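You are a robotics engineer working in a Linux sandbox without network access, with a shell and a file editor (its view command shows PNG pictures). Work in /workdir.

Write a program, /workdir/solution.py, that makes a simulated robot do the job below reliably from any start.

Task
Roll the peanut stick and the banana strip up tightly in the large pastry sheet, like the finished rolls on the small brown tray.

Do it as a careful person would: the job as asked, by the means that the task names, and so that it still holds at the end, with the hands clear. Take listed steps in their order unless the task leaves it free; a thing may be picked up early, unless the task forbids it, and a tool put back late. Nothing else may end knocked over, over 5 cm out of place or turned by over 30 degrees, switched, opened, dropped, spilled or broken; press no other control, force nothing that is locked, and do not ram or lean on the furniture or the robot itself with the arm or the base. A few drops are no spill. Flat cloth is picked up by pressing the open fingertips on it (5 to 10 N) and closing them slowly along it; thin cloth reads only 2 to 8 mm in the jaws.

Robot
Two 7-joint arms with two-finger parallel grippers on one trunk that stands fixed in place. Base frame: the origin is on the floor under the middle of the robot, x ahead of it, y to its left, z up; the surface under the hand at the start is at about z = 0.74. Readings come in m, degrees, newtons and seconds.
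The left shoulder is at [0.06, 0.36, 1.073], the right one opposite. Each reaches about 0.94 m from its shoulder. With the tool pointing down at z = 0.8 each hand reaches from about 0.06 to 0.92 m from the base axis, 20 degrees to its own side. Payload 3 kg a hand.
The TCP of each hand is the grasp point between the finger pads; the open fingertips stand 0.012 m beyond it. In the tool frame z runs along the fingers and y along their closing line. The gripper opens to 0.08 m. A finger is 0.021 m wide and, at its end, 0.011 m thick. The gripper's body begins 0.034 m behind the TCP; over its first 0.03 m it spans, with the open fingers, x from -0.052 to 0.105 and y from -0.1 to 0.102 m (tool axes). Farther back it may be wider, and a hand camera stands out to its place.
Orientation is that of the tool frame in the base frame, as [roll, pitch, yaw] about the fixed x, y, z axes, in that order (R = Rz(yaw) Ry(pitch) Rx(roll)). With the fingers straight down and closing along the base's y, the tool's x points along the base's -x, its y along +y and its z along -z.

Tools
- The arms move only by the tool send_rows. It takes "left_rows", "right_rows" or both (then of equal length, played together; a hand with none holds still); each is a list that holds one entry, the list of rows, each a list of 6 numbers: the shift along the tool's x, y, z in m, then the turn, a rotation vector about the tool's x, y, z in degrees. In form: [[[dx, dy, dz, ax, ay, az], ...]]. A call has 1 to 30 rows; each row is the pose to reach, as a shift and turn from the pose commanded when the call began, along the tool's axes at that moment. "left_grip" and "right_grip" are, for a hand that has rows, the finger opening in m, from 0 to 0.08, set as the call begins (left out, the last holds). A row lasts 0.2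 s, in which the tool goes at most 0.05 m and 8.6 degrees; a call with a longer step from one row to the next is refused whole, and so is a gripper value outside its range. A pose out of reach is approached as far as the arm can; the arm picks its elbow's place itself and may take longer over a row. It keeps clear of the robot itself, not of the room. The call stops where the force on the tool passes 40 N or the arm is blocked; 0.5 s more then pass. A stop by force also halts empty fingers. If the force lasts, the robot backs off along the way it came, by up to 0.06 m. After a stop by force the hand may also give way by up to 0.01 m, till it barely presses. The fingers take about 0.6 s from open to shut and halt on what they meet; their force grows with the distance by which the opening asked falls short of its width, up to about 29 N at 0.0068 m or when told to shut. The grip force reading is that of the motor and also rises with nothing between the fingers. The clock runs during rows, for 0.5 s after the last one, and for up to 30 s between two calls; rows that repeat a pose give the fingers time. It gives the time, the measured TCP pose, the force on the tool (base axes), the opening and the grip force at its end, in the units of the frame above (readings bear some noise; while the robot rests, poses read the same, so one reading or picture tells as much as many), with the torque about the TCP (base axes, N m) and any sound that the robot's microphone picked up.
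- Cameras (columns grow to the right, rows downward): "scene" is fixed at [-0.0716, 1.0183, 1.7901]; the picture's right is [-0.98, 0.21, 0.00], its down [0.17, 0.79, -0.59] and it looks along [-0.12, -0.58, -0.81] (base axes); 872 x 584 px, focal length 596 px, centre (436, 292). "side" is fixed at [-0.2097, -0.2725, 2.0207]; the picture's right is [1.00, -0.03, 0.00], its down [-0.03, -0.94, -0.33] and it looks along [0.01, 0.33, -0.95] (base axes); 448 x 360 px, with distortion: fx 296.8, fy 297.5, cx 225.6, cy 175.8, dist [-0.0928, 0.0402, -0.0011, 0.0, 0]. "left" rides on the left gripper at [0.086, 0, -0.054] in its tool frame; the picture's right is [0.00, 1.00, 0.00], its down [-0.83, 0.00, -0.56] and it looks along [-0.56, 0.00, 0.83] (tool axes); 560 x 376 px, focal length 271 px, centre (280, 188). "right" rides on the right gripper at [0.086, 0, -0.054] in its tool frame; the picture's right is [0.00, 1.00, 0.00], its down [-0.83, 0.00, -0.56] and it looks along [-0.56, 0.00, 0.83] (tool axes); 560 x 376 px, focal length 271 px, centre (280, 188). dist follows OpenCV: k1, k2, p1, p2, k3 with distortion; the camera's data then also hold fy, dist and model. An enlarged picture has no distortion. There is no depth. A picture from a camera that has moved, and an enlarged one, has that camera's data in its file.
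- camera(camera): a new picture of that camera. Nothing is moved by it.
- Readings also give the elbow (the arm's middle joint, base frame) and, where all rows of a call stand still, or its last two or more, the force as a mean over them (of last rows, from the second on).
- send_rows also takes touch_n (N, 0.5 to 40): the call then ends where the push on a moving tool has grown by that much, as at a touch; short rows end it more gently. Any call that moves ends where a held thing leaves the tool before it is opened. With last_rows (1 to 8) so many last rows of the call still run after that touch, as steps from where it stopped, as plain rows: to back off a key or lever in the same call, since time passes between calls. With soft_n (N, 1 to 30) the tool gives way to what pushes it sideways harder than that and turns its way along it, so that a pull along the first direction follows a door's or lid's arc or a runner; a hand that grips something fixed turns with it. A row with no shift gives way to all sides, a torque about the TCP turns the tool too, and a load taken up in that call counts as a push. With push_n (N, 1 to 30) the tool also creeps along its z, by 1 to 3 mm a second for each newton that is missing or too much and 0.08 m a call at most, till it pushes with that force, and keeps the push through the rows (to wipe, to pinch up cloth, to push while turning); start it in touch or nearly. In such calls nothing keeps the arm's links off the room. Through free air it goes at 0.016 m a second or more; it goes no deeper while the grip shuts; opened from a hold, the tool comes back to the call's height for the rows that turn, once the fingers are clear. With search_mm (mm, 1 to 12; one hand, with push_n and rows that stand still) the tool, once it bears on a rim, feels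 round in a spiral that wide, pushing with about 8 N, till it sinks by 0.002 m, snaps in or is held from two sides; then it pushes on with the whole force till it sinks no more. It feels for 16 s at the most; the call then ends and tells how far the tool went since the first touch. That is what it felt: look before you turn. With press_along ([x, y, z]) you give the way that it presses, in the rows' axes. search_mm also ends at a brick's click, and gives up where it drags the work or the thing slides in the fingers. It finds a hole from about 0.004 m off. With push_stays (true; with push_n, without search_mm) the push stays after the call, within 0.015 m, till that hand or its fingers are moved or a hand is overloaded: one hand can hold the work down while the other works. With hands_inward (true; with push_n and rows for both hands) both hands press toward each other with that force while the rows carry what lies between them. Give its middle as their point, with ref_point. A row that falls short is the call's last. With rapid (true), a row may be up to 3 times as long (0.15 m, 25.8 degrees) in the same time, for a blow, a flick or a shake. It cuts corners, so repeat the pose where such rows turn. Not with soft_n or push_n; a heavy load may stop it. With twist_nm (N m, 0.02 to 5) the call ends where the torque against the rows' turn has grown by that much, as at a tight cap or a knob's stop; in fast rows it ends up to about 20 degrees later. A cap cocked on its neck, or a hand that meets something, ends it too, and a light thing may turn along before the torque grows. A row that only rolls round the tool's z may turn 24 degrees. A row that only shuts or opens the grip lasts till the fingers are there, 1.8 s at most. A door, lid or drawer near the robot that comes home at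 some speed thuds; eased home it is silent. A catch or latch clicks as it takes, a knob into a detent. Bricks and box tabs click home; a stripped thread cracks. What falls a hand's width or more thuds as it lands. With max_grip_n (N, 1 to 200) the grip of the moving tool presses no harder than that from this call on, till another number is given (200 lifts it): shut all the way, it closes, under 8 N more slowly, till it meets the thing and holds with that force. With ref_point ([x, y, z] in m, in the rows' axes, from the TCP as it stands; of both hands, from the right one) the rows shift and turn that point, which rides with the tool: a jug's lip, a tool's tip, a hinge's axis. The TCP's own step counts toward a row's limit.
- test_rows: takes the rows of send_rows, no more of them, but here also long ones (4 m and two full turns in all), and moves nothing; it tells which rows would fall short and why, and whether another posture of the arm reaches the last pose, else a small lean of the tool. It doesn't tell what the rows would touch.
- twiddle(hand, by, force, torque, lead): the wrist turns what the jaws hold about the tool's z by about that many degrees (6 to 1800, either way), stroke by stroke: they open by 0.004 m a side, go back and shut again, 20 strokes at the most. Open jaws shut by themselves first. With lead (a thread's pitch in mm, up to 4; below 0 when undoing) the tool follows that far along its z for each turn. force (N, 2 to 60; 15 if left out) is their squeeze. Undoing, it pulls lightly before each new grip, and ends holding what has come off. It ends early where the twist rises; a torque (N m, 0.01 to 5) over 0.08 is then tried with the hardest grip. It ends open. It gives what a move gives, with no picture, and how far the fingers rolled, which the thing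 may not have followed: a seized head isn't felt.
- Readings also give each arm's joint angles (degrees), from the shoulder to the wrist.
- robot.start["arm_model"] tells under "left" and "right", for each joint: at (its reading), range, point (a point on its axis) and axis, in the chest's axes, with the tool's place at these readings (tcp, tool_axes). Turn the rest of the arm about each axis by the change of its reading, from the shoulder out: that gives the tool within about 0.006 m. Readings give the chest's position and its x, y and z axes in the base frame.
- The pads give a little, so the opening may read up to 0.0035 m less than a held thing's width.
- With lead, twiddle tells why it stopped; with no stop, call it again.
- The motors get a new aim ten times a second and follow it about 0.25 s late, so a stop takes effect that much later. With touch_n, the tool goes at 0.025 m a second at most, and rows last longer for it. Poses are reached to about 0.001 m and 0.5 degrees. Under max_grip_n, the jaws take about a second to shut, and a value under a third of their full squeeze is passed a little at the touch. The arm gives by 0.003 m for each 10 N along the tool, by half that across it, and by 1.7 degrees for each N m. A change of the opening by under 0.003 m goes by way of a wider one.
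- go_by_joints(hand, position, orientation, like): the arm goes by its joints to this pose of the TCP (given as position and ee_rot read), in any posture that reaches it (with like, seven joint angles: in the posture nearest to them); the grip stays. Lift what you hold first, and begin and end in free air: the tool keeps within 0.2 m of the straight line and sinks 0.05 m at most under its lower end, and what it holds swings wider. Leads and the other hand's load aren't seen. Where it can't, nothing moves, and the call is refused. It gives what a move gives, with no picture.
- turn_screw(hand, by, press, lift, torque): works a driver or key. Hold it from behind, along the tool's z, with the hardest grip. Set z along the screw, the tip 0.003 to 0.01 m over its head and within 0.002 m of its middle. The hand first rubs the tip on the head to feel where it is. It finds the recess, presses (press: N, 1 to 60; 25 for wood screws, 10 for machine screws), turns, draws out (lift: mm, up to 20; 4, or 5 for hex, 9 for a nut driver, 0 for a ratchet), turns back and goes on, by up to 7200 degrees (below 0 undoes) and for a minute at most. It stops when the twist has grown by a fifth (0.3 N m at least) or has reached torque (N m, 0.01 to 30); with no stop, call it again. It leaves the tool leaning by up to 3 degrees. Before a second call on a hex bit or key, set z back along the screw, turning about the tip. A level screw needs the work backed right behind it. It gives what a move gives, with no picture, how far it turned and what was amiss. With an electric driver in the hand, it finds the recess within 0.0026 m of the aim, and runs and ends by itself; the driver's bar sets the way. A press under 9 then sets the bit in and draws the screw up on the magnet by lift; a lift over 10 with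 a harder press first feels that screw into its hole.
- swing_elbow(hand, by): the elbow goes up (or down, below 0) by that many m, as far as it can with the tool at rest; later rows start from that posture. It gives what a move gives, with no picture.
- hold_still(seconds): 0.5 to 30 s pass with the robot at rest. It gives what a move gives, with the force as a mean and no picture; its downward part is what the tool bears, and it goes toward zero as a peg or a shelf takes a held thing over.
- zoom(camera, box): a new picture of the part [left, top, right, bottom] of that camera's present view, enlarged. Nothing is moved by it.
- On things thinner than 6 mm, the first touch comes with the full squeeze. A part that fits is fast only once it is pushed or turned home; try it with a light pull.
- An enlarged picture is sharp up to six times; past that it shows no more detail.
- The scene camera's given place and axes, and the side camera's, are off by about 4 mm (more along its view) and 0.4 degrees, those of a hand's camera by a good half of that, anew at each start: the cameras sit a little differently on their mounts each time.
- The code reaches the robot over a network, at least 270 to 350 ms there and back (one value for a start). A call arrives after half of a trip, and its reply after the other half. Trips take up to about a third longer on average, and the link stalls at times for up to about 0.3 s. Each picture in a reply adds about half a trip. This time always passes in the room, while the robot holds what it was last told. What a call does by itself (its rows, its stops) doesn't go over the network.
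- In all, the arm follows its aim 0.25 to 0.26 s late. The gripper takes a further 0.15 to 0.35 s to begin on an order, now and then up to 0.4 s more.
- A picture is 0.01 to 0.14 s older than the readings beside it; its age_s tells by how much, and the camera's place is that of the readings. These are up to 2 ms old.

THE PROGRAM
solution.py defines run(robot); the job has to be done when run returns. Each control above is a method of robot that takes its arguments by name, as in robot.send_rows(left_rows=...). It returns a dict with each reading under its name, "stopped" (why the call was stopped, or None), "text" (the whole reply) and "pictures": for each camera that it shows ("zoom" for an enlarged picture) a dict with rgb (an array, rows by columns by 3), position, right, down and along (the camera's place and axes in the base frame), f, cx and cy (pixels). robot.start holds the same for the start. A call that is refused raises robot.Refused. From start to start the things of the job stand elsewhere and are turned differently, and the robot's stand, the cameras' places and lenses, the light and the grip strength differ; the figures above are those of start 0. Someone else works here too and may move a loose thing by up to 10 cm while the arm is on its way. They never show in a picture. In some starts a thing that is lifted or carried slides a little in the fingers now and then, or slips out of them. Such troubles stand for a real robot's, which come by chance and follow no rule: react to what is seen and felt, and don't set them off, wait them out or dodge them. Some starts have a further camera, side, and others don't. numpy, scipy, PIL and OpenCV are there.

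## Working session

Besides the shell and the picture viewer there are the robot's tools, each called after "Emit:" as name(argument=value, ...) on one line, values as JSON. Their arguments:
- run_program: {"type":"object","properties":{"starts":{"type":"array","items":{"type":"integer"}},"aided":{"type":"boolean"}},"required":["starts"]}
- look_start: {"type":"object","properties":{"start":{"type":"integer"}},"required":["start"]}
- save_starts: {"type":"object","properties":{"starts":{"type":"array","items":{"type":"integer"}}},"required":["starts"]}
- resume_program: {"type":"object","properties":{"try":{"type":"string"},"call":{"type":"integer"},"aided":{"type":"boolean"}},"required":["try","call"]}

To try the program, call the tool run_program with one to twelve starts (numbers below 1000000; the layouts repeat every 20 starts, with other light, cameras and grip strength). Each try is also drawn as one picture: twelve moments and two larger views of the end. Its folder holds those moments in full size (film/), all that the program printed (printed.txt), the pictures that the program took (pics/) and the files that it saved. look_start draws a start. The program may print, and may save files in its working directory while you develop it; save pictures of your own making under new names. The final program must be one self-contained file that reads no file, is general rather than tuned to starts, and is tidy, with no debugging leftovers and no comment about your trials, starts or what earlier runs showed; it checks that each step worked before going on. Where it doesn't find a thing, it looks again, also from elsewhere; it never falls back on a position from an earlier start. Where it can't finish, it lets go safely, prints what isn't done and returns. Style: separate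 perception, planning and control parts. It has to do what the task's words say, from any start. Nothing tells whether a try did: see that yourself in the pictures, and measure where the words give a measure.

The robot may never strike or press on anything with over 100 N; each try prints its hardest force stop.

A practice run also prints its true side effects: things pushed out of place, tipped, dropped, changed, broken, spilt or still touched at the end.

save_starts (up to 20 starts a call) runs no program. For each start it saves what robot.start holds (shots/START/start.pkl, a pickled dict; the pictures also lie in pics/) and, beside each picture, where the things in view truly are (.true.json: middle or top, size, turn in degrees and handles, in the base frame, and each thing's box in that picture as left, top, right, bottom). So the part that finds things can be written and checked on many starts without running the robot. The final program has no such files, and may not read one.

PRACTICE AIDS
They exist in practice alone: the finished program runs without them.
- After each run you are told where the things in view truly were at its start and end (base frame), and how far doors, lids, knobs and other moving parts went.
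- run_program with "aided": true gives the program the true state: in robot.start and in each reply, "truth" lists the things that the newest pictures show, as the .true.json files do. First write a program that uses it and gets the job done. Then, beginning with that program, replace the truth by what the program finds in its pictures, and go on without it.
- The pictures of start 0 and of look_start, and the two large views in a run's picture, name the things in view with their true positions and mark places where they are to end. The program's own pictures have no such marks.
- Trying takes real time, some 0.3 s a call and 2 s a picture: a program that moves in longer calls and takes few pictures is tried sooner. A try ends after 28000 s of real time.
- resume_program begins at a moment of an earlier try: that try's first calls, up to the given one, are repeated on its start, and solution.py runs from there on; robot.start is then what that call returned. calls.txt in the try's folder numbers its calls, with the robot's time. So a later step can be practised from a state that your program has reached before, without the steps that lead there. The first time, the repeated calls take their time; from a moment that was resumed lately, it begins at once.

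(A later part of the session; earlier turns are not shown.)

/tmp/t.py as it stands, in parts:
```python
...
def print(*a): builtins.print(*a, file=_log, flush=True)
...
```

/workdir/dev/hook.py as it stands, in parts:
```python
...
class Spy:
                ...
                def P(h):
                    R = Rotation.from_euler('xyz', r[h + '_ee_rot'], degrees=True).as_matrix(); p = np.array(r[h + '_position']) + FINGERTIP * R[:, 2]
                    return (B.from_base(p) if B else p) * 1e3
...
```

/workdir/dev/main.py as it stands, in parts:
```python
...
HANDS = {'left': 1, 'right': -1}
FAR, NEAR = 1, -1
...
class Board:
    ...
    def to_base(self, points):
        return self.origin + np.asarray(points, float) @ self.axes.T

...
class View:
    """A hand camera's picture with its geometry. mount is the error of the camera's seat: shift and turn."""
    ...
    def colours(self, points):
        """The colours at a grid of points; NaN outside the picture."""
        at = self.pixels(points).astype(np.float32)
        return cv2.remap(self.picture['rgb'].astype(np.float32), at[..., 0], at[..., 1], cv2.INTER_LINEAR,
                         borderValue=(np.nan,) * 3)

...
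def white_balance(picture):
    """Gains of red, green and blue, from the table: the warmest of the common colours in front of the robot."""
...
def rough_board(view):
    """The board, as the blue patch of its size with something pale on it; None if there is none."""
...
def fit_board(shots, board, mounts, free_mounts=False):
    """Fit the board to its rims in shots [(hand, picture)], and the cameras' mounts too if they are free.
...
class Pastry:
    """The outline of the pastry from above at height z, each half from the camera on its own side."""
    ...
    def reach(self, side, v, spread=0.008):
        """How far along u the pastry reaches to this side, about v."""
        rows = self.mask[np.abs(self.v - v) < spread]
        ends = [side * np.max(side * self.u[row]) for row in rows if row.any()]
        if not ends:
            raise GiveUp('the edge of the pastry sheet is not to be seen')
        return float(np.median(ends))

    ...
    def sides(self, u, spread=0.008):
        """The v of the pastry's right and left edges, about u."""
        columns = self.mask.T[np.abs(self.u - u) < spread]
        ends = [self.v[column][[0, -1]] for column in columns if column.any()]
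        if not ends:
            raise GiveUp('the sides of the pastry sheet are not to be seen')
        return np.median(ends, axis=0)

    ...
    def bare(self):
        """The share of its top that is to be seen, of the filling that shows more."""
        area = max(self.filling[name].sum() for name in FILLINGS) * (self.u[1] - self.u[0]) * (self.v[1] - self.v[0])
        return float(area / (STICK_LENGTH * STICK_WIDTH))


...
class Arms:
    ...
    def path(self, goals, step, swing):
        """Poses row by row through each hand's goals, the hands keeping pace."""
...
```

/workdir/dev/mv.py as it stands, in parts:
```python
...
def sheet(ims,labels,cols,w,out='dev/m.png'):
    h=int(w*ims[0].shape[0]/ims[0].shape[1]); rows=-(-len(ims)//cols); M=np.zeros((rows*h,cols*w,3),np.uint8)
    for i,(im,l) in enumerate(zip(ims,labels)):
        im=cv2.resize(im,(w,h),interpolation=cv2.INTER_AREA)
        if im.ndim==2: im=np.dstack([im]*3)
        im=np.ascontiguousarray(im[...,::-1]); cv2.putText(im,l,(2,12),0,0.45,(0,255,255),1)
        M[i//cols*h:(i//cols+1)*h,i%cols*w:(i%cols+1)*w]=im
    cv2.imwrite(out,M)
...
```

```bash
cd /workdir; cp dev/main.py dev/old/main7.py; cp dev/main.py solution.py; python3 -c "import ast;ast.parse(open('solution.py').read())"; grep -n "truth\|open(" solution.py; cat dev/hook.py dev/side.py dev/exp.py; cat dev/sum.sh dev/top.py
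```

```text
# ======================= dev only
import os, pickle, functools, time as _time, traceback
START = int(os.getcwd().split('start')[-1].split('_')[0]) if '_start' in os.getcwd() else 0
_log = open('log.txt', 'a') if '_start' in os.getcwd() else None
np.set_printoptions(precision=1, suppress=True, linewidth=200)
G = {}; TRUTH = {}; COUNT = [0]
def log(*a): print(f"[{G['job'].arms.state['t']:.0f}]" if 'job' in G else '', *a, file=_log, flush=True)
def _fk(model,q):
    R=np.eye(3); t=np.zeros(3); pts=[]; axs=[]
    for p,a,q0,qi in zip(model['point'],model['axis'],model['at'],q):
        p=R@np.array(p)+t; a=R@np.array(a); pts.append(p); axs.append(a)
        Q=Rotation.from_rotvec(a/np.linalg.norm(a)*np.radians(qi-q0)).as_matrix(); R=Q@R; t=Q@(t-p)+p
    return np.array(pts),np.array(axs)
def gap(arms):
    out=[]
    for h,k in HANDS.items():
        P,A=_fk(arms.robot.start['arm_model'][h],arms.state[h+'_joint angles']); out.append(P[5]-k*0.09*A[5])
    return round(float(np.linalg.norm(out[0]-out[1])),3)
_look0=Eyes.look
def _look(self, hand):
    view=_look0(self,hand); pic=dict(view.picture,rgb=np.clip(view.picture['rgb'],0,255).round().astype(np.uint8))
    COUNT[0]+=1; B=G['job'].board
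    pickle.dump(dict(pic=pic,raw=G.get('raw'),hand=hand,tag=G.get('tag'),truth=dict(TRUTH),mount=self.mounts[hand],gains=self.gains[hand],board=None if B is None else (*B.origin[:2],B.yaw)),open(f"v{COUNT[0]:02d}_{G.get('tag')}_{hand}.pkl",'wb'))
    return view
Eyes.look=_look
def fmt(x):
    if isinstance(x,Edge): return f"Edge(v {x.v*1e3:.1f} u {[round(float(u)*1e3,1) for u in x.u.values()]})"
    if isinstance(x,Stick): return f"Stick({x.middle*1e3} {x.yaw:.1f})"
    if isinstance(x,Board): return f"Board({x.origin[:2]*1e3} {x.yaw:.2f})"
    if isinstance(x,(float,np.floating)): return f"{x*1e3:.1f}"
    if isinstance(x,tuple): return '('+', '.join(map(fmt,x))+')'
    if isinstance(x,(str,int,bool,np.bool_)) or x is None: return str(x)
    return '.'
def true():
    B=G['job'].board
    if B is None or not TRUTH: return ''
    s=''
    try:
        c=B.from_base(TRUTH['large pastry sheet']['corners']); s+=f" sheet u{np.round(c[:,0]*1e3)} v{c[:,1].mean()*1e3:.0f}"
        for n in (PEANUT,BANANA): s+=f" {n[0]}{np.round(B.from_base(TRUTH[n]['centre'])*1e3)}"
    except KeyError: pass
    return s
def trace(cls,name,tag=False,after=None):
    f=getattr(cls,name)
    @functools.wraps(f)
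    def g(self,*a,**k):
        old=G.get('tag')
        if tag: G['tag']=name.replace('_','')+(str(a[0])[:2].replace('-1','N') if a and isinstance(a[0],(int,str)) else '')
        r=f(self,*a,**k); G['tag']=old
        log(name,*map(fmt,a),'->',fmt(r),after(self,*a) if after else '')
        return r
    setattr(cls,name,g)
_W=lambda j,*a: f"w {j.arms.opening('left')} {j.arms.opening('right')} gap {gap(j.arms)}"
for n in ('find_board',): trace(Job,n,True,lambda j: f"{fmt(j.board)} true {TRUTH.get('blue pastry board',{}).get('centre')} {TRUTH.get('blue pastry board',{}).get('yaw')} mounts {[m*1e3 for m in j.eyes.mounts.values()]} gains {[m*100 for m in j.eyes.gains.values()]}")
for n in ('search_board','search_stick','lay_fillings','slide_out','lay','firm_roll','wind_far_flap','wind_near_flap'): trace(Job,n,True)
trace(Job,'survey',after=lambda j,u: fmt(j.board)+true())
trace(Pastry,'bare'); trace(Pastry,'width'); trace(Job,'is_wound'); trace(Arms,'spread_elbow'); trace(Pastry,'edge')
for n in ('pick','put','scoop_edge','pinch_edge','carry_over','squeeze'): trace(Job,n,after=_W)
_fs=find_stick
def find_stick(view,board,name,around,radius):
    r=_fs(view,board,name,around,radius); t=TRUTH.get(name)
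    log('   find',name,fmt(r),'' if r is None or t is None else f"err {(r.middle-t['centre'])*1e3} {line_angle(r.yaw-t['yaw']):.1f}"); return r
_mv=Arms.move
def _move(self,goals,*a,**k):
    r=_mv(self,goals,*a,**k); s=self.state
    if not r: log('   MOVE FAILED',s['stopped'],[(h,(self.pose(h)[0]-g[-1][0])*1e3) for h,g in goals.items()],k)
    if False: log('   push',[(G['job'].board.from_base(self.pose(h)[0])*1e3-[0,0,12],s[h+'_force']) for h in goals],'gap',gap(self))
    if 'lean' in s['text']: log('   LEAN',[l for l in s['text'].split('\n') if 'lean' in l])
    if gap(self)<0.14: log('   GAP',gap(self))
    return r
Arms.move=_move
def endviews(job,name,u,v=0.0):
    A=job.arms; B=job.board
    A.move({h:[camera_pose(B.to_base([u,v+k*0.085,0.01]),0.24,B.yaw-90*k,14)] for h,k in HANDS.items()},OPEN)
    for h,k in HANDS.items():
        p,R=A.pose(h); d=(B.to_base([u,v+k*0.07,0.013])-(p+R@[0.086,0,-0.054]))@np.array([R[:,1],R@[-0.8265,0,-0.5629],R@[-0.5629,0,0.8265]]).T
        c=np.array([280,188])+271.3*d[:2]/d[2]; w=271.3*0.055/d[2]
        rgb=A.robot.zoom(camera=h,box=[int(c[0]-w),int(c[1]-w*0.67),int(c[0]+w),int(c[1]+w*0.67)])['pictures']['zoom']['rgb']
        COUNT[0]+=1; cv2.imwrite(f'x{COUNT[0]:02d}_{name}{h[0]}.png',rgb[::-1,::-1,::-1])
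def run(robot):
    job=G['job']=Job(robot)
    try: [step() for _,step in job.steps()]
    except (GiveUp, robot.Refused) as reason: log('GIVEUP',reason); print('GIVEUP',reason)
    except Exception: log(traceback.format_exc()); print('CRASH')
    job.withdraw()
    try:
        G['tag']='end'; views=job.survey(0.03); P=Pastry(views,job.board,z=0.012)
        w=np.array([[P.reach(s,P.middle+a,0.004) for a in np.linspace(-0.075,0.075,11)] for s in (NEAR,FAR)])*1e3
        log('END widths',w[1]-w[0],'bare',P.bare())
        endviews(job,'end',np.median(w.mean(0))/1e3,P.middle)
    except Exception: log(traceback.format_exc())
_calls = open('calls.log', 'a') if '_start' in os.getcwd() else None
class Spy:
    def __init__(s, robot): s.r = robot; s.start = robot.start; s.Refused = robot.Refused
    def __getattr__(s, n):
        f = getattr(s.r, n)
        def g(**k):
            r = f(**k); B = G['job'].board if 'job' in G else None
            if n == 'camera':
                G['raw'] = r['pictures'][k['camera']]['rgb']
                for t in r.get('truth', []): TRUTH[t['name']] = t
            if n not in ('camera', 'zoom'):
                hs = [h for h in HANDS if h + '_rows' in k or k.get('hand') == h]
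                def P(h):
                    R = Rotation.from_euler('xyz', r[h + '_ee_rot'], degrees=True).as_matrix(); p = np.array(r[h + '_position']) + FINGERTIP * R[:, 2]
                    return (B.from_base(p) if B else p) * 1e3
                print(f"[{r['t']:.1f}]", G.get('tag'), n, {a: (len(b[0]) if a.endswith('_rows') else (round(b, 4) if isinstance(b, float) else b)) for a, b in k.items() if a not in ('position', 'orientation', 'like', 'right_grip' if len(hs) == 2 else '', 'right_rows' if len(hs) == 2 else '')},
                      *[f"| {h[0]} {P(h)} F{r[h + '_force']} w {r[h + '_grip_width']} g {r[h + '_grip_force']} E{np.round(np.array(r[h + '_elbow'])*100).astype(int)} q{np.round(r[h + '_joint angles']).astype(int)}" for h in hs], (r['stopped'] or '')[:70], file=_calls, flush=True)
            return r
        return g
_run0 = run
def run(robot): _run0(Spy(robot))
def revive(robot, folder, nl, nr):
    import glob
    robot = Spy(robot)
    if 'arm_model' not in robot.start: robot.start['arm_model'] = pickle.load(open('/workdir/shots/0/start.pkl', 'rb'))['arm_model']
    job = G['job'] = Job(robot)
    for h, n in (('left', nl), ('right', nr)):
        d = pickle.load(open(glob.glob(f'/workdir/runs/{folder}/v{n:02d}_*.pkl')[0], 'rb'))
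        job.eyes.mounts[h] = d['mount']; job.eyes.gains[h] = d['gains']; job.board = Board(*d['board'])
    return job
def snap(job, name, hands=HANDS, box=(150, 170, 410, 345)):
    for h in hands:
        rgb = job.arms.robot.zoom(camera=h, box=list(box))['pictures']['zoom']['rgb']
        COUNT[0] += 1; cv2.imwrite(f'x{COUNT[0]:02d}_{name}{h[0]}.png', rgb[..., ::-1])
def variant():
    n=int(open('/workdir/dev/var.txt').read()); open('/workdir/dev/var.txt','w').write(str(n+1)); return n

def sideview(job,name,side,u,v):
    A=job.arms; B=job.board; h='left' if B.origin[1]>0 else 'right'; k=HANDS[h]
    job.survey(u); aim=dict(A.aim)
    T=B.to_base([u,v,0.01])
    A.move({o:[rest_pose(o)] for o in HANDS if o!=h})
    A.move({h:[camera_pose(T,0.2,B.yaw-90*k-side*k*50,32)]},OPEN)
    p,R=A.pose(h); d=(T-(p+R@[0.086,0,-0.054]))@np.array([R[:,1],R@[-0.8265,0,-0.5629],R@[-0.5629,0,0.8265]]).T
    c=np.array([280,188])+271.3*d[:2]/d[2]; w=271.3*0.1/d[2]
    rgb=A.robot.zoom(camera=h,box=[int(max(0,c[0]-w)),int(max(0,c[1]-w*0.67)),int(min(559,c[0]+w)),int(min(375,c[1]+w*0.67))])['pictures']['zoom']['rgb']
    COUNT[0]+=1; cv2.imwrite(f'x{COUNT[0]:02d}_{name}{h[0]}.png',rgb[::-1,::-1,::-1])
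    A.move({h:[aim[h]]}); A.move({o:[aim[o]] for o in HANDS})

_fr=Job.firm_roll
def _frx(self):
    _fr(self)
    c=self.board.from_base(TRUTH[PEANUT]['centre']); sideview(self,'after',FAR,c[0]+0.008,c[1])
Job.firm_roll=_frx
#!/bin/bash
# summary of the newest batch (or batch $1)
b=${1:-$(ls runs | grep _start | tail -1 | cut -d_ -f1)}
for d in runs/${b}_start*; do echo "${d##*start}: $(grep -h END $d/log.txt | sed -e 's/END widths//' | cut -c1-86)"; grep -h -E 'GIVEUP|Traceback|LEAN|GAP|-> False|FAILED' $d/log.txt | grep -v "'touch_n': 2.5" | sed -e 's/; the commanded pose.*got//' | cut -c1-200; grep -E " lay(pe|ba) .*'max_grip_n': 12.*_grip': 0.0\}" $d/calls.log | awk '{for(i=1;i<=NF;i++) if($i=="w" && $(i+1)>0.0156) print "   wide grasp", $1, $2, $(i+1)}'; done
python3 dev/mx.py "runs/${b}_*/x*.png" 6 300; date
import sys,glob,pickle,cv2,numpy as np
sys.path.insert(0,'dev'); from main import *; import mv
def top(fl,fr,u0=-0.03,u1=0.09,z=0.018):
    ds=[pickle.load(open(f,'rb')) for f in (fl,fr)]; B=Board(*ds[0]['board'])
    V=[View(d['pic'],d['mount']) for d in ds]
    v,u=np.meshgrid(np.arange(0.115,-0.115,-0.0004),np.arange(u1,u0,-0.0004))
    P=B.to_base(np.dstack([u,v,0*u+z]))
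    return np.nan_to_num(np.where((v>0)[...,None],V[0].colours(P),V[1].colours(P))).astype(np.uint8)
if __name__=='__main__':
    ims=[];labs=[]
    for d in sorted(glob.glob(sys.argv[1])):
        for tag in sys.argv[2].split(','):
            tag,_,k=tag.partition(':'); k=int(k or -1)
            L=sorted(glob.glob(f'{d}/v*_{tag}_left.pkl')); R=sorted(glob.glob(f'{d}/v*_{tag}_right.pkl'))
            if L and R: ims.append(top(L[k],R[k])); labs.append(d.split('start')[1]+' '+tag)
    mv.sheet(ims,labs,int(sys.argv[3]),int(sys.argv[4]))
```

Emit:
run_program(starts=[1000,1021,1042,1063,1084,1105,1126,1147,1168,1189], aided=false)

```text
start 1000: the program ran to its end; ended at 279 s after 150 calls; force stops 0; side effects: none; picture: runs/054_start1000/film.png
truly, at the start (base frame, m): large pastry sheet middle [0.429, 0.0, 0.756]; peanut stick middle [0.43, 0.288, 0.752], turned -89.0 degrees; banana strip middle [0.353, 0.304, 0.748], turned -64.0 degrees; blue pastry board middle [0.444, 0.011, 0.748], turned -93.0 degrees; finished pastry roll middle [0.704, 0.088, 0.754], turned -73.0 degrees; small brown tray middle [0.734, 0.096, 0.751], turned -76.0 degrees; finished pastry roll middle [0.76, 0.102, 0.754], turned -80.0 degrees; filling dish middle [0.458, 0.288, 0.745], turned -89.0 degrees
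truly, at the end (base frame, m): large pastry sheet middle [0.472, 0.002, 0.767]; peanut stick middle [0.459, 0.002, 0.765], turned -92.0 degrees; banana strip middle [0.476, 0.003, 0.765], turned -92.0 degrees; filling dish middle [0.458, 0.288, 0.745], turned -89.0 degrees; finished pastry roll middle [0.704, 0.088, 0.754], turned -73.0 degrees; blue pastry board middle [0.444, 0.011, 0.748], turned -93.0 degrees; small brown tray middle [0.734, 0.096, 0.751], turned -76.0 degrees; finished pastry roll middle [0.76, 0.102, 0.754], turned -80.0 degrees

start 1021: the program ran to its end; ended at 279 s after 150 calls; force stops 0; side effects: none; picture: runs/054_start1021/film.png
truly, at the start (base frame, m): large pastry sheet middle [0.429, -0.15, 0.756]; peanut stick middle [0.457, 0.11, 0.752], turned -90.0 degrees; banana strip middle [0.57, 0.19, 0.748], turned -95.0 degrees; filling dish middle [0.485, 0.11, 0.745], turned -90.0 degrees; blue pastry board middle [0.47, -0.147, 0.748], turned -96.0 degrees; finished pastry roll middle [0.716, -0.062, 0.754], turned -91.0 degrees; small brown tray middle [0.746, -0.064, 0.751], turned -94.0 degrees; finished pastry roll middle [0.774, -0.066, 0.754], turned -98.0 degrees
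truly, at the end (base frame, m): large pastry sheet middle [0.504, -0.154, 0.766]; peanut stick middle [0.492, -0.152, 0.765], turned -95.0 degrees; banana strip middle [0.507, -0.156, 0.765], turned -95.0 degrees; blue pastry board middle [0.471, -0.147, 0.748], turned -96.0 degrees; filling dish middle [0.485, 0.11, 0.745], turned -90.0 degrees; finished pastry roll middle [0.716, -0.062, 0.754], turned -91.0 degrees

start 1042: the program ran to its end; ended at 285 s after 150 calls; force stops 0; side effects: none; picture: runs/054_start1042/film.png
truly, at the start (base frame, m): large pastry sheet middle [0.429, -0.1, 0.756]; peanut stick middle [0.345, 0.157, 0.748], turned -78.0 degrees; banana strip middle [0.49, 0.205, 0.752], turned 173.0 degrees; filling dish middle [0.485, 0.16, 0.745], turned -90.0 degrees; finished pastry roll middle [0.716, -0.013, 0.754], turned -100.0 degrees; blue pastry board middle [0.467, -0.097, 0.748], turned -83.0 degrees; finished pastry roll middle [0.773, -0.026, 0.754], turned -107.0 degrees; small brown tray middle [0.746, -0.02, 0.751], turned -103.0 degrees
truly, at the end (base frame, m): large pastry sheet middle [0.503, -0.094, 0.766]; peanut stick middle [0.492, -0.096, 0.765], turned -81.0 degrees; banana strip middle [0.507, -0.091, 0.765], turned 99.0 degrees; filling dish middle [0.485, 0.16, 0.745], turned -90.0 degrees; blue pastry board middle [0.468, -0.097, 0.748], turned -83.0 degrees

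start 1063: the program ran to its end; ended at 286 s after 152 calls; force stops 0; side effects: none; picture: runs/054_start1063/film.png
truly, at the start (base frame, m): large pastry sheet middle [0.479, -0.05, 0.756]; peanut stick middle [0.496, 0.232, 0.752], turned -83.0 degrees; banana strip middle [0.423, 0.189, 0.748], turned 125.0 degrees; blue pastry board middle [0.475, -0.047, 0.748], turned -89.0 degrees; filling dish middle [0.523, 0.236, 0.745], turned -83.0 degrees; finished pastry roll middle [0.755, 0.013, 0.754], turned -77.0 degrees; small brown tray middle [0.785, 0.018, 0.751], turned -80.0 degrees
truly, at the end (base frame, m): large pastry sheet middle [0.502, -0.052, 0.766]; peanut stick middle [0.489, -0.05, 0.765], turned -90.0 degrees; banana strip middle [0.505, -0.054, 0.765], turned 90.0 degrees; filling dish middle [0.523, 0.236, 0.745], turned -83.0 degrees; blue pastry board middle [0.475, -0.047, 0.748], turned -89.0 degrees

start 1084: the program ran to its end; ended at 285 s after 153 calls; force stops 0; side effects: none; picture: runs/054_start1084/film.png
truly, at the start (base frame, m): large pastry sheet middle [0.429, 0.0, 0.756]; peanut stick middle [0.372, 0.329, 0.748], turned 77.0 degrees; banana strip middle [0.479, 0.203, 0.752], turned -179.0 degrees; blue pastry board middle [0.441, 0.01, 0.748], turned -86.0 degrees; finished pastry roll middle [0.71, -0.017, 0.754], turned -61.0 degrees; filling dish middle [0.485, 0.26, 0.745], turned -90.0 degrees; small brown tray middle [0.738, -0.004, 0.751], turned -64.0 degrees; finished pastry roll middle [0.762, 0.008, 0.754], turned -68.0 degrees
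truly, at the end (base frame, m): large pastry sheet middle [0.478, -0.001, 0.767]; peanut stick middle [0.466, -0.007, 0.765], turned 93.0 degrees; banana strip middle [0.481, -0.002, 0.765], turned -87.0 degrees; filling dish middle [0.485, 0.26, 0.745], turned -90.0 degrees; blue pastry board middle [0.441, 0.01, 0.748], turned -86.0 degrees

start 1105: the program ran to its end; ended at 280 s after 150 calls; force stops 1, the hardest at 40 N; side effects: none; picture: runs/054_start1105/film.png
truly, at the start (base frame, m): large pastry sheet middle [0.429, 0.0, 0.756]; peanut stick middle [0.452, 0.281, 0.752], turned -82.0 degrees; banana strip middle [0.507, 0.29, 0.752], turned -82.0 degrees; blue pastry board middle [0.461, 0.011, 0.748], turned -86.0 degrees; finished pastry roll middle [0.716, -0.002, 0.754], turned -68.0 degrees; small brown tray middle [0.745, 0.008, 0.751], turned -71.0 degrees; finished pastry roll middle [0.771, 0.017, 0.754], turned -75.0 degrees; filling dish middle [0.48, 0.286, 0.745], turned -82.0 degrees
truly, at the end (base frame, m): large pastry sheet middle [0.496, 0.001, 0.767]; peanut stick middle [0.485, 0.0, 0.765], turned -87.0 degrees; banana strip middle [0.502, -0.003, 0.765], turned -87.0 degrees; filling dish middle [0.48, 0.286, 0.745], turned -82.0 degrees; blue pastry board middle [0.46, 0.012, 0.748], turned -86.0 degrees

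start 1126: the program ran to its end; ended at 286 s after 150 calls; force stops 0; side effects: none; picture: runs/054_start1126/film.png
truly, at the start (base frame, m): large pastry sheet middle [0.479, -0.15, 0.756]; peanut stick middle [0.402, 0.085, 0.748], turned -73.0 degrees; banana strip middle [0.563, 0.11, 0.752], turned -90.0 degrees; filling dish middle [0.535, 0.11, 0.745], turned -90.0 degrees; blue pastry board middle [0.512, -0.154, 0.748], turned -98.0 degrees; finished pastry roll middle [0.751, 0.022, 0.754], turned -81.0 degrees; small brown tray middle [0.781, 0.025, 0.751], turned -84.0 degrees; finished pastry roll middle [0.808, 0.028, 0.754], turned -88.0 degrees
truly, at the end (base frame, m): large pastry sheet middle [0.546, -0.156, 0.767]; peanut stick middle [0.533, -0.157, 0.765], turned -99.0 degrees; banana strip middle [0.549, -0.157, 0.765], turned -99.0 degrees; blue pastry board middle [0.512, -0.154, 0.748], turned -98.0 degrees; filling dish middle [0.535, 0.11, 0.745], turned -90.0 degrees

start 1147: the program ran to its end; ended at 279 s after 150 calls; force stops 0; side effects: none; picture: runs/054_start1147/film.png
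truly, at the start (base frame, m): large pastry sheet middle [0.479, -0.05, 0.756]; peanut stick middle [0.622, 0.189, 0.748], turned -94.0 degrees; banana strip middle [0.483, 0.232, 0.752], turned 100.0 degrees; finished pastry roll middle [0.747, 0.015, 0.754], turned -80.0 degrees; blue pastry board middle [0.509, -0.037, 0.748], turned -87.0 degrees; small brown tray middle [0.777, 0.018, 0.751], turned -83.0 degrees; finished pastry roll middle [0.804, 0.022, 0.754], turned -87.0 degrees; filling dish middle [0.51, 0.225, 0.745], turned -79.0 degrees
truly, at the end (base frame, m): large pastry sheet middle [0.542, -0.052, 0.767]; peanut stick middle [0.531, -0.057, 0.765], turned -86.0 degrees; banana strip middle [0.546, -0.052, 0.765], turned 94.0 degrees; filling dish middle [0.51, 0.225, 0.745], turned -79.0 degrees; blue pastry board middle [0.509, -0.037, 0.748], turned -87.0 degrees

start 1168: the program ran to its end; ended at 274 s after 150 calls; force stops 0; side effects: none; picture: runs/054_start1168/film.png
truly, at the start (base frame, m): large pastry sheet middle [0.479, -0.05, 0.756]; peanut stick middle [0.513, 0.202, 0.752], turned -89.0 degrees; banana strip middle [0.421, 0.197, 0.748], turned -103.0 degrees; filling dish middle [0.536, 0.212, 0.745], turned -89.0 degrees; blue pastry board middle [0.49, -0.032, 0.748], turned -90.0 degrees; finished pastry roll middle [0.757, 0.069, 0.754], turned -54.0 degrees; small brown tray middle [0.782, 0.086, 0.751], turned -57.0 degrees; finished pastry roll middle [0.805, 0.101, 0.754], turned -61.0 degrees
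truly, at the end (base frame, m): large pastry sheet middle [0.522, -0.052, 0.768]; peanut stick middle [0.512, -0.051, 0.765], turned -91.0 degrees; banana strip middle [0.528, -0.056, 0.765], turned -91.0 degrees; filling dish middle [0.536, 0.212, 0.745], turned -89.0 degrees; blue pastry board middle [0.49, -0.032, 0.748], turned -90.0 degrees

start 1189: the program ran to its end; ended at 292 s after 155 calls; force stops 0; side effects: none; picture: runs/054_start1189/film.png
truly, at the start (base frame, m): large pastry sheet middle [0.329, 0.0, 0.756]; peanut stick middle [0.259, 0.286, 0.748], turned 156.0 degrees; banana strip middle [0.385, 0.3, 0.752], turned 147.0 degrees; finished pastry roll middle [0.61, 0.082, 0.754], turned -80.0 degrees; blue pastry board middle [0.362, -0.003, 0.748], turned -91.0 degrees; small brown tray middle [0.641, 0.086, 0.751], turned -83.0 degrees; finished pastry roll middle [0.668, 0.09, 0.754], turned -87.0 degrees; filling dish middle [0.387, 0.291, 0.745], turned -84.0 degrees
truly, at the end (base frame, m): large pastry sheet middle [0.398, -0.001, 0.766]; peanut stick middle [0.384, 0.0, 0.766], turned 90.0 degrees; banana strip middle [0.401, 0.0, 0.765], turned 90.0 degrees; filling dish middle [0.387, 0.291, 0.745], turned -84.0 degrees; finished pastry roll middle [0.61, 0.082, 0.754], turned -80.0 degrees; small brown tray middle [0.641, 0.086, 0.751], turned -83.0 degrees; finished pastry roll middle [0.668, 0.09, 0.754], turned -87.0 degrees
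```

View /workdir/runs/054_start1105/film.png

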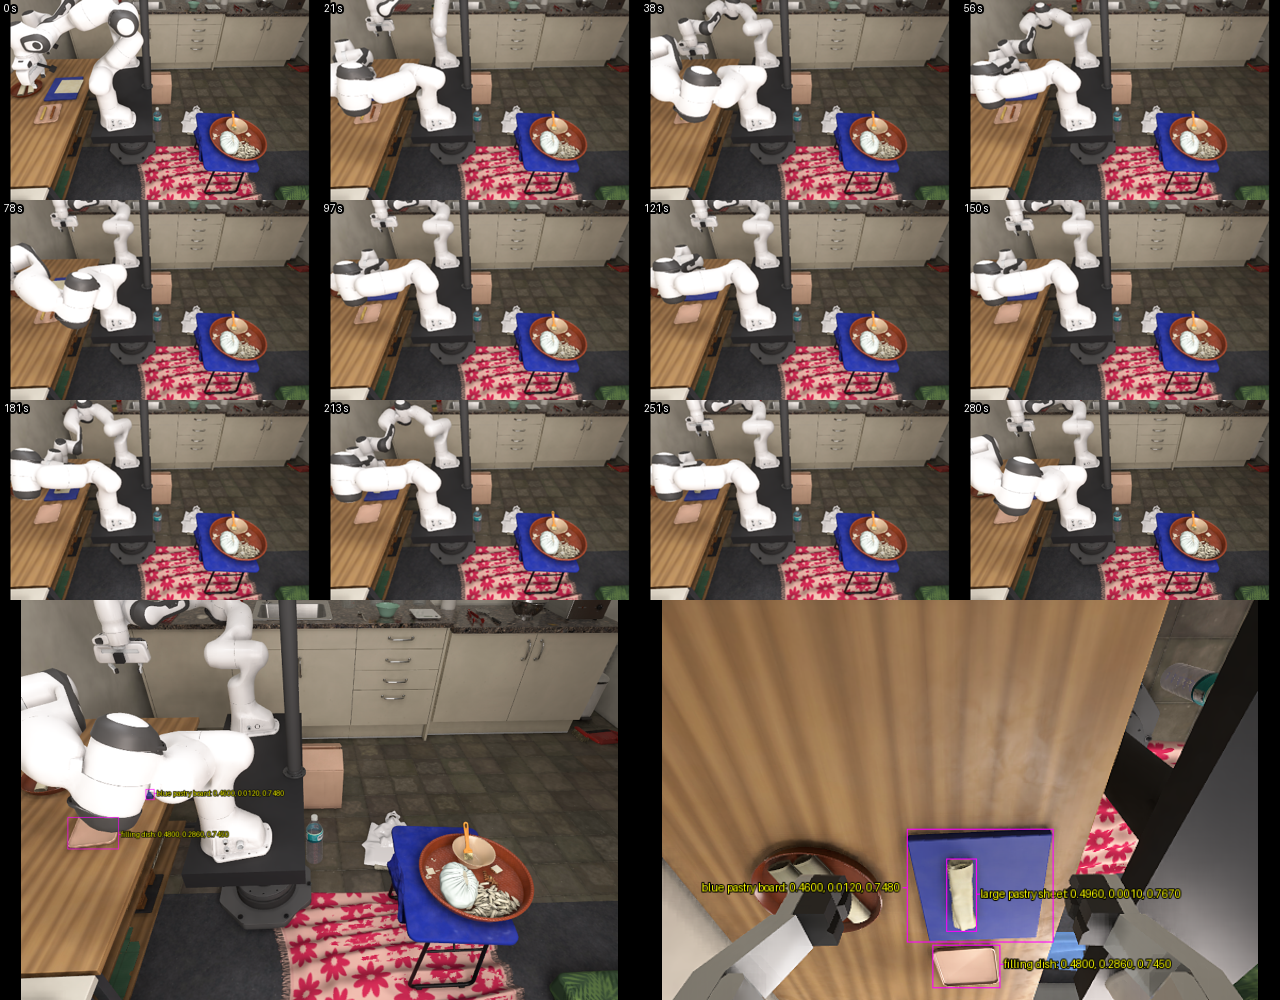

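```bash
cd /workdir; ls runs/054_start1105 runs/054_start1105/pics runs/054_start1105/film; cat runs/054_*/printed.txt; cut -c1-220 runs/054_start1105/calls.txt | head -160
```

```text
runs/054_start1105:
calls.txt
film
film.png
pics
printed.txt
solution.py

runs/054_start1105/film:
00_0s.png
01_21s.png
02_38s.png
03_56s.png
04_78s.png
05_97s.png
06_121s.png
07_150s.png
08_181s.png
09_213s.png
10_251s.png
11_280s.png

runs/054_start1105/pics:
000_left.json
000_left.png
000_right.json
000_right.png
000_scene.json
000_scene.png
000_side.json
000_side.png
002_left.json
002_left.png
008_left.json
008_left.png
011_left.json
011_left.png
019_right.json
019_right.png
022_right.json
022_right.png
026_left.json
026_left.png
027_right.json
027_right.png
030_left.json
030_left.png
031_right.json
031_right.png
039_left.json
039_left.png
040_right.json
040_right.png
048_left.json
048_left.png
049_right.json
049_right.png
052_left.json
052_left.png
055_left.json
055_left.png
068_left.json
068_left.png
071_left.json
071_left.png
074_left.json
074_left.png
087_left.json
087_left.png
089_left.json
089_left.png
090_right.json
090_right.png
100_left.json
100_left.png
101_right.json
101_right.png
120_left.json
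120_left.png
121_right.json
121_right.png
124_left.json
124_left.png
125_right.json
125_right.png
139_left.json
139_left.png
140_right.json
140_right.png
142_left.json
142_left.png
143_right.json
143_right.png
179_left.json
179_left.png
180_right.json
180_right.png
1 3.1 s send_rows
2 3.5 s camera
3 4.8 s send_rows
4 9.2 s go_by_joints
5 10.9 s swing_elbow
6 14.3 s send_rows
7 14.6 s camera
8 18.1 s send_rows
9 18.5 s camera
10 21.1 s send_rows
11 22.9 s send_rows
12 26.9 s go_by_joints
13 28.5 s swing_elbow
14 31.8 s send_rows
15 32.2 s camera
16 35.6 s send_rows
17 36.0 s camera
18 37.9 s send_rows
19 40.7 s send_rows
20 41.0 s camera
21 41.6 s camera
22 43.5 s send_rows
23 43.9 s camera
24 44.5 s camera
25 47.4 s send_rows
26 49.1 s send_rows
27 54.0 s send_rows
28 56.2 s send_rows
29 58.1 s send_rows
30 58.5 s camera
31 59.1 s camera
32 61.7 s send_rows
33 63.4 s send_rows
34 68.7 s send_rows
35 70.1 s send_rows
36 72.1 s send_rows
37 72.4 s camera
38 73.0 s camera
39 77.7 s send_rows
40 78.1 s camera
41 79.6 s send_rows
42 81.7 s send_rows
43 82.0 s camera
44 84.1 s send_rows
45 86.6 s send_rows
46 88.5 s send_rows
47 89.9 s send_rows
48 92.8 s send_rows
49 94.3 s send_rows
50 97.3 s send_rows
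51 99.0 s send_rows
52 100.5 s send_rows
53 100.9 s camera
54 105.4 s send_rows
55 105.7 s camera
56 107.3 s send_rows
57 109.4 s send_rows
58 109.7 s camera
59 112.5 s send_rows
60 115.0 s send_rows
61 116.8 s send_rows
62 118.3 s send_rows
63 121.1 s send_rows
64 122.7 s send_rows
65 125.1 s send_rows
66 127.0 s send_rows
67 128.4 s send_rows
68 128.7 s camera
69 132.8 s send_rows
70 133.1 s camera
71 133.7 s camera
72 138.7 s send_rows
73 140.0 s send_rows
74 143.2 s send_rows
75 149.4 s send_rows
76 151.5 s send_rows
77 153.3 s send_rows
78 156.3 s send_rows
79 156.7 s camera
80 157.2 s camera
81 160.7 s send_rows
82 162.4 s send_rows
83 164.1 s send_rows
84 166.7 s send_rows
85 168.3 s send_rows
86 169.9 s send_rows
87 171.4 s send_rows
88 173.0 s send_rows
89 174.7 s send_rows
90 177.5 s send_rows
91 180.4 s send_rows
92 182.2 s send_rows
93 183.7 s send_rows
94 186.3 s send_rows
95 188.2 s send_rows
96 188.6 s camera
97 189.1 s camera
98 190.9 s send_rows
99 191.3 s camera
100 191.8 s camera
101 193.9 s send_rows
102 195.3 s send_rows
103 197.4 s send_rows
104 199.8 s send_rows
105 201.3 s send_rows
106 204.1 s send_rows
107 207.0 s send_rows
108 208.9 s send_rows
109 210.3 s send_rows
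110 212.8 s send_rows
111 214.6 s send_rows
112 214.9 s camera
113 215.4 s camera
114 217.1 s send_rows
115 217.4 s camera
116 217.9 s camera
117 221.4 s send_rows
118 223.5 s send_rows
119 225.9 s send_rows
120 227.6 s send_rows
121 229.5 s send_rows
122 231.2 s send_rows
123 232.7 s send_rows
124 233.9 s send_rows
125 236.4 s send_rows
126 238.3 s send_rows
127 240.2 s send_rows
128 241.8 s send_rows
129 243.6 s send_rows
130 245.1 s send_rows
131 247.3 s send_rows
132 249.2 s send_rows
133 251.2 s send_rows
134 252.9 s send_rows
135 254.3 s send_rows
136 255.6 s send_rows
137 258.1 s send_rows
138 259.9 s send_rows
139 261.8 s send_rows
140 263.4 s send_rows
141 265.1 s send_rows
142 266.3 s send_rows
143 268.6 s send_rows
144 270.2 s send_rows
145 272.1 s send_rows
146 273.8 s send_rows
147 276.1 s send_rows
148 276.5 s camera
149 277.0 s camera
150 279.9 s send_rows
```

```bash
cd /workdir; cat dev/mv.py | head -40; cat runs/054_start1105/pics/179_left.json; echo; cat > dev/endtop.py <<'EOF'
"""End views of unaided runs: python3 dev/endtop.py 'runs/054_*' cols width"""
import sys,glob,json,cv2,numpy as np,importlib.util
sys.path.insert(0,'dev'); from main import *; import mv
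from PIL import Image
def load(f):
    d=json.load(open(f[:-3]+'json')); d=d.get('camera',d) if isinstance(d.get('camera',None),dict) else d
    d['rgb']=np.array(Image.open(f).convert('RGB')); return d
def replay(d):
    fs=sorted(glob.glob(d+'/pics/*_left.png')+glob.glob(d+'/pics/*_right.png')); fs=[f for f in fs if not f.split('/')[-1].startswith('000')]
    gains={}; pics=[]
    for f in fs:
        h=f.split('_')[-1][:-4]; p=load(f)
        if h not in gains: gains[h]=white_balance(p)
        pics.append((h,dict(p,rgb=p['rgb']*gains[h])))
    for i,(h,p) in enumerate(pics):
        b=rough_board(View(p))
        if b: break
    b,m=fit_board(pics[i+1:i+7],b,{h:np.zeros(6) for h in HANDS},True)
    last=dict(pics[-2:]); b,_=fit_board(list(last.items()),b,m)
    return b,{h:View(p,m[h]) for h,p in last.items()}
ims=[];labs=[]
for d in sorted(glob.glob(sys.argv[1])):
    B,V=replay(d); P=Pastry(V,B,z=0.012)
    w=np.array([[P.reach(s,P.middle+a,0.004) for a in np.linspace(-0.075,0.075,11)] for s in (NEAR,FAR)])*1e3
    c=np.median(w.mean(0))/1e3
    v,u=np.meshgrid(np.arange(0.115,-0.115,-0.0004)+P.middle,np.arange(c+0.045,c-0.045,-0.0004))
    Q=B.to_base(np.dstack([u,v,0*u+0.018]))
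    ims.append(np.clip(np.nan_to_num(np.where((v>0)[...,None],V['left'].colours(Q),V['right'].colours(Q))),0,255).astype(np.uint8)); labs.append(d.split('start')[1])
    print(labs[-1],'widths',np.round(w[1]-w[0]).astype(int),'bare %.3f'%P.bare(),'length %.0f'%(np.diff(P.sides(c))[0]*1e3),open(d+'/printed.txt').read().strip())
mv.sheet(ims,labs,int(sys.argv[2]),int(sys.argv[3]))
EOF
python3 dev/endtop.py 'runs/054_*' 3 500
python3 - <<'EOF'
import numpy as np
def T(s): return np.diff([float(l.split()[1]) for l in open(f'/workdir/runs/054_start{s}/calls.txt')])
a=T(1105); o=np.median([T(s) for s in (1000,1021,1042,1126,1147,1168)],axis=0)
for i,(x,y) in enumerate(zip(a,o)):
    if abs(x-y)>0.45: print(i+2,round(x,1),round(y,1))
EOF
```

```text
import sys,glob,pickle,cv2,numpy as np,re
def load(pat):
    fs=sorted(glob.glob(pat),key=lambda d:[int(x) for x in re.findall(r'\d+',d)])
    return [(f,pickle.load(open(f,'rb'))) for f in fs]
def sheet(ims,labels,cols,w,out='dev/m.png'):
    h=int(w*ims[0].shape[0]/ims[0].shape[1]); rows=-(-len(ims)//cols); M=np.zeros((rows*h,cols*w,3),np.uint8)
    for i,(im,l) in enumerate(zip(ims,labels)):
        im=cv2.resize(im,(w,h),interpolation=cv2.INTER_AREA)
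        if im.ndim==2: im=np.dstack([im]*3)
        im=np.ascontiguousarray(im[...,::-1]); cv2.putText(im,l,(2,12),0,0.45,(0,255,255),1)
        M[i//cols*h:(i//cols+1)*h,i%cols*w:(i%cols+1)*w]=im
    cv2.imwrite(out,M)
def lab(f): return f.split('/')[1].split('start')[1]+' '+f.split('/')[2][1:-4]
if __name__=='__main__':
    D=load(sys.argv[1]); sheet([d['pic']['rgb'] for f,d in D],[lab(f) for f,d in D],int(sys.argv[2]),int(sys.argv[3]))
{"position": [0.4786, 0.2044, 0.9323], "right": [0.9977, 0.0676, 0.0008], "down": [0.0555, -0.8264, 0.5602], "along": [0.0385, -0.5589, -0.8283], "f": 271.3, "cx": 280.0, "cy": 188.0, "age_s": 0.045}
1000 widths [47 45 44 44 45 44 44 43 42 41 38] bare 0.009 length 181 
1021 widths [40 40 39 39 40 38 36 41 40 39 40] bare 0.006 length 178 
1042 widths [40 41 38 39 42 42 43 43 43 44 44] bare 0.001 length 179 
1063 widths [45 44 43 44 45 46 46 46 45 46 46] bare 0.001 length 180 
1084 widths [41 42 42 44 47 47 43 38 38 40 41] bare 0.000 length 179 
1105 widths [40 39 37 37 37 37 37 38 40 41 42] bare 0.000 length 179 
1126 widths [41 41 41 41 41 40 40 40 41 43 44] bare 0.005 length 179 
1147 widths [40 41 39 40 39 40 38 38 39 42 42] bare 0.007 length 179 
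1168 widths [44 42 40 39 40 40 40 38 38 40 40] bare 0.002 length 179 
1189 widths [41 40 41 41 41 41 40 42 44 44 44] bare 0.003 length 180 
10 2.6 1.9
19 2.8 2.3
25 2.9 2.4
28 2.2 1.5
34 5.3 4.6
50 3.0 2.3
54 4.5 3.6
59 2.8 2.1
69 4.1 3.1
74 3.2 2.5
81 3.5 4.1
101 2.1 2.6
118 2.1 1.3
129 1.8 1.3
150 2.9 3.3
```

View /workdir/dev/m.png

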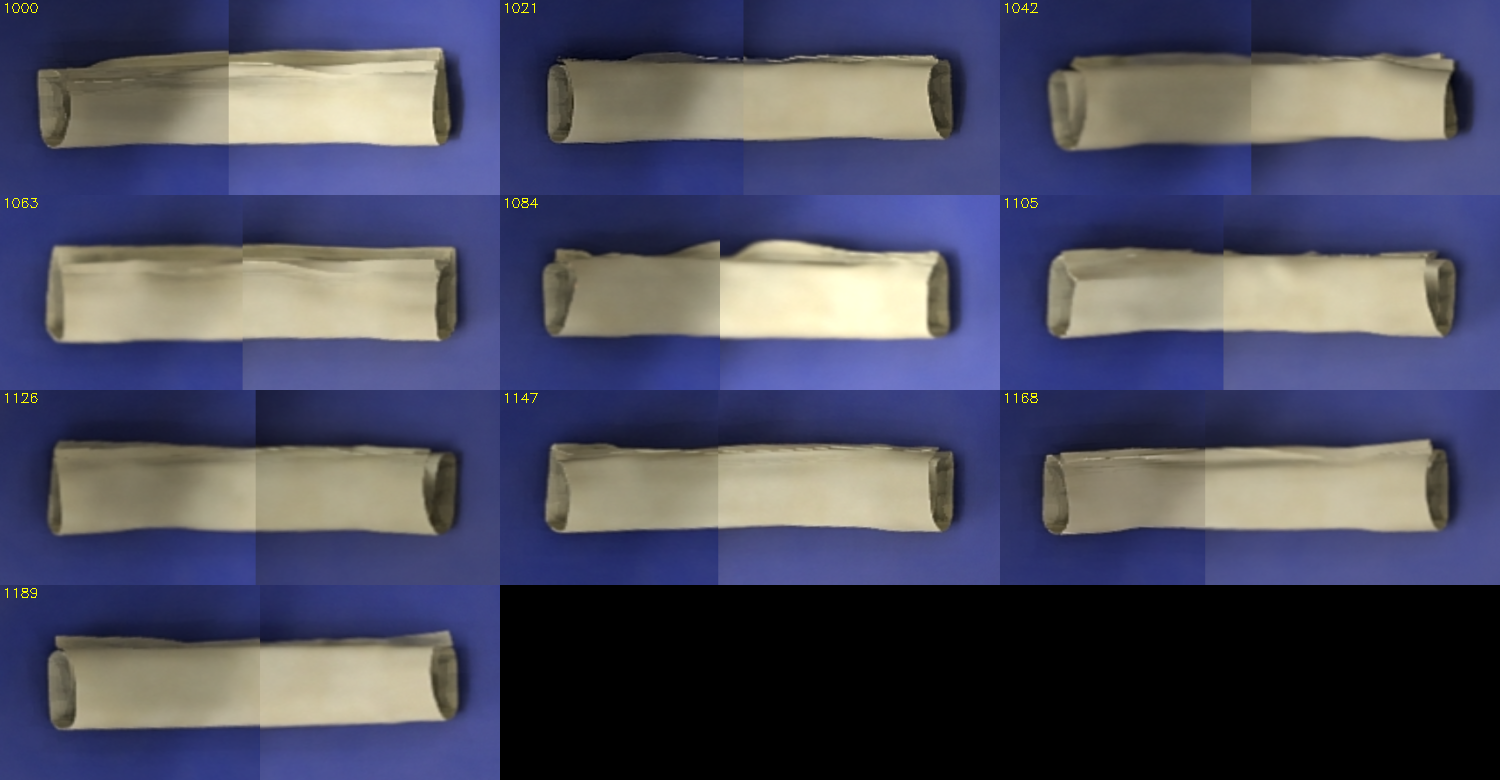

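```bash
cd /workdir; ls runs | grep ^053; ls runs/053_start815 | head -60; mkdir -p /tmp/sel; rm -f /tmp/sel/*; for s in 815 817 837 852 813; do ln -s /workdir/runs/053_start$s /tmp/sel/053_start$s; done; python3 dev/top.py '/tmp/sel/053_*' windfarflap,firmroll:0,end 3 500; grep -h -E "survey|edge|carry|squeeze" runs/053_start815/log.txt
```

```text
053_start5057
053_start809
053_start811
053_start813
053_start815
053_start816
053_start817
053_start819
053_start829
053_start832
053_start837
053_start852
calls.log
calls.txt
film
film.png
log.txt
pics
printed.txt
solution.py
v01_searchboard_left.pkl
v02_findboard_left.pkl
v03_findboard_left.pkl
v04_findboard_right.pkl
v05_findboard_right.pkl
v06_findboard_left.pkl
v07_findboard_right.pkl
v08_slideout_left.pkl
v09_slideout_right.pkl
v10_slideout_left.pkl
v11_slideout_right.pkl
v12_searchstickpe_left.pkl
v13_laype_left.pkl
v14_laype_left.pkl
v15_searchstickba_left.pkl
v16_layba_left.pkl
v17_layba_left.pkl
v18_slideout_left.pkl
v19_slideout_right.pkl
v20_slideout_left.pkl
v21_slideout_right.pkl
v22_windfarflap_left.pkl
v23_windfarflap_right.pkl
v24_windnearflap_left.pkl
v25_windnearflap_right.pkl
v26_windnearflap_left.pkl
v27_windnearflap_right.pkl
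v28_firmroll_left.pkl
v29_firmroll_right.pkl
v30_firmroll_left.pkl
v31_firmroll_right.pkl
v32_None_left.pkl
v33_None_right.pkl
v35_end_left.pkl
v36_end_right.pkl
x34_afterr.png
x37_endl.png
x38_endr.png
[42] survey 60.0 -> . Board([483.4 -52.9] 2.09) sheet u[ 78.  84. -86. -92.] v3 p[-54. 345.  -8.] b[ 89. 260.  -4.]
[42] edge 1 -> Edge(v 2.0 u [83.0, 78.5]) 
[56] survey 60.0 -> . Board([483.5 -53.1] 2.10) sheet u[119. 121. -49. -52.] v2 p[-54. 345.  -8.] b[ 89. 260.  -4.]
[56] edge 1 -> Edge(v 2.0 u [120.5, 119.0]) 
[114] survey 60.0 -> . Board([483.6 -52.6] 2.07) sheet u[118. 121. -49. -52.] v1 p[22. -3.  9.] b[56. -0.  9.]
[114] edge 1 -> Edge(v 2.0 u [120.5, 119.5]) 
[135] squeeze 40.0 2.0 68.0 0.0 -> 31.2 w 0.0682 0.0716 gap 0.51
[138] survey 60.0 -> . Board([483.3 -53. ] 2.05) sheet u[119. 121. -49. -51.] v2 p[32. -2.  9.] b[48.  0.  9.]
[138] edge 1 -> Edge(v 2.0 u [120.5, 119.5]) 
[156] scoop_edge Edge(v 2.0 u [120.5, 119.5]) -> True w 0.0017 0.0017 gap 0.205
[167] carry_over . Edge(v 2.0 u [120.5, 119.5]) 54.7 -> True w 0.0071 0.007 gap 0.288
[169] survey 38.7 -> . Board([483.3 -53. ] 2.09) sheet u[ 55.  56. -49. -51.] v2 p[27. -3.  9.] b[45.  0.  9.]
[172] survey -20.0 -> . Board([483.  -52.3] 2.11) sheet u[ 55.  56. -49. -51.] v1 p[27. -4.  9.] b[45. -0.  9.]
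[172] edge -1 -> Edge(v 2.5 u [-49.0, -50.5]) 
[182] pinch_edge Edge(v 2.5 u [-49.0, -50.5]) -> True w 0.0018 0.0021 gap 0.307
[193] carry_over . Edge(v 2.5 u [-49.0, -50.5]) 20.5 -> True w 0.0073 0.0078 gap 0.256
[195] survey 36.5 -> . Board([483.3 -52.6] 2.03) sheet u[51. 55.  7.  6.] v-2 p[18. -6.  9.] b[38. -4.  9.]
[197] survey 30.0 -> . Board([483.2 -53. ] 2.11) sheet u[51. 55.  7.  6.] v-2 p[18. -6.  9.] b[38. -3.  9.]
[210] squeeze 25.5 0.6 47.0 36.0 -> 35.9 w 0.0467 0.072 gap 0.51
[221] squeeze 26.0 -35.4 47.0 36.0 -> 36.2 w 0.0467 0.0717 gap 0.539
[231] squeeze 25.0 36.6 47.0 36.0 -> 36.1 w 0.0467 0.072 gap 0.479
[255] survey 30.0 -> . Board([483.3 -52.6] 2.07) sheet u[46. 51.  6.  6.] v-2 p[17. -6.  9.] b[33. -4.  9.]
[258] survey 24.5 -> . Board([483.1 -52.5] 2.05) sheet u[46. 51.  6.  6.] v-2 p[17. -6.  9.] b[33. -4.  9.]
[273] survey 30.0 -> . Board([483.2 -52.7] 2.13) sheet u[46. 51.  6.  6.] v-2 p[17. -6.  9.] b[33. -4.  9.]
```

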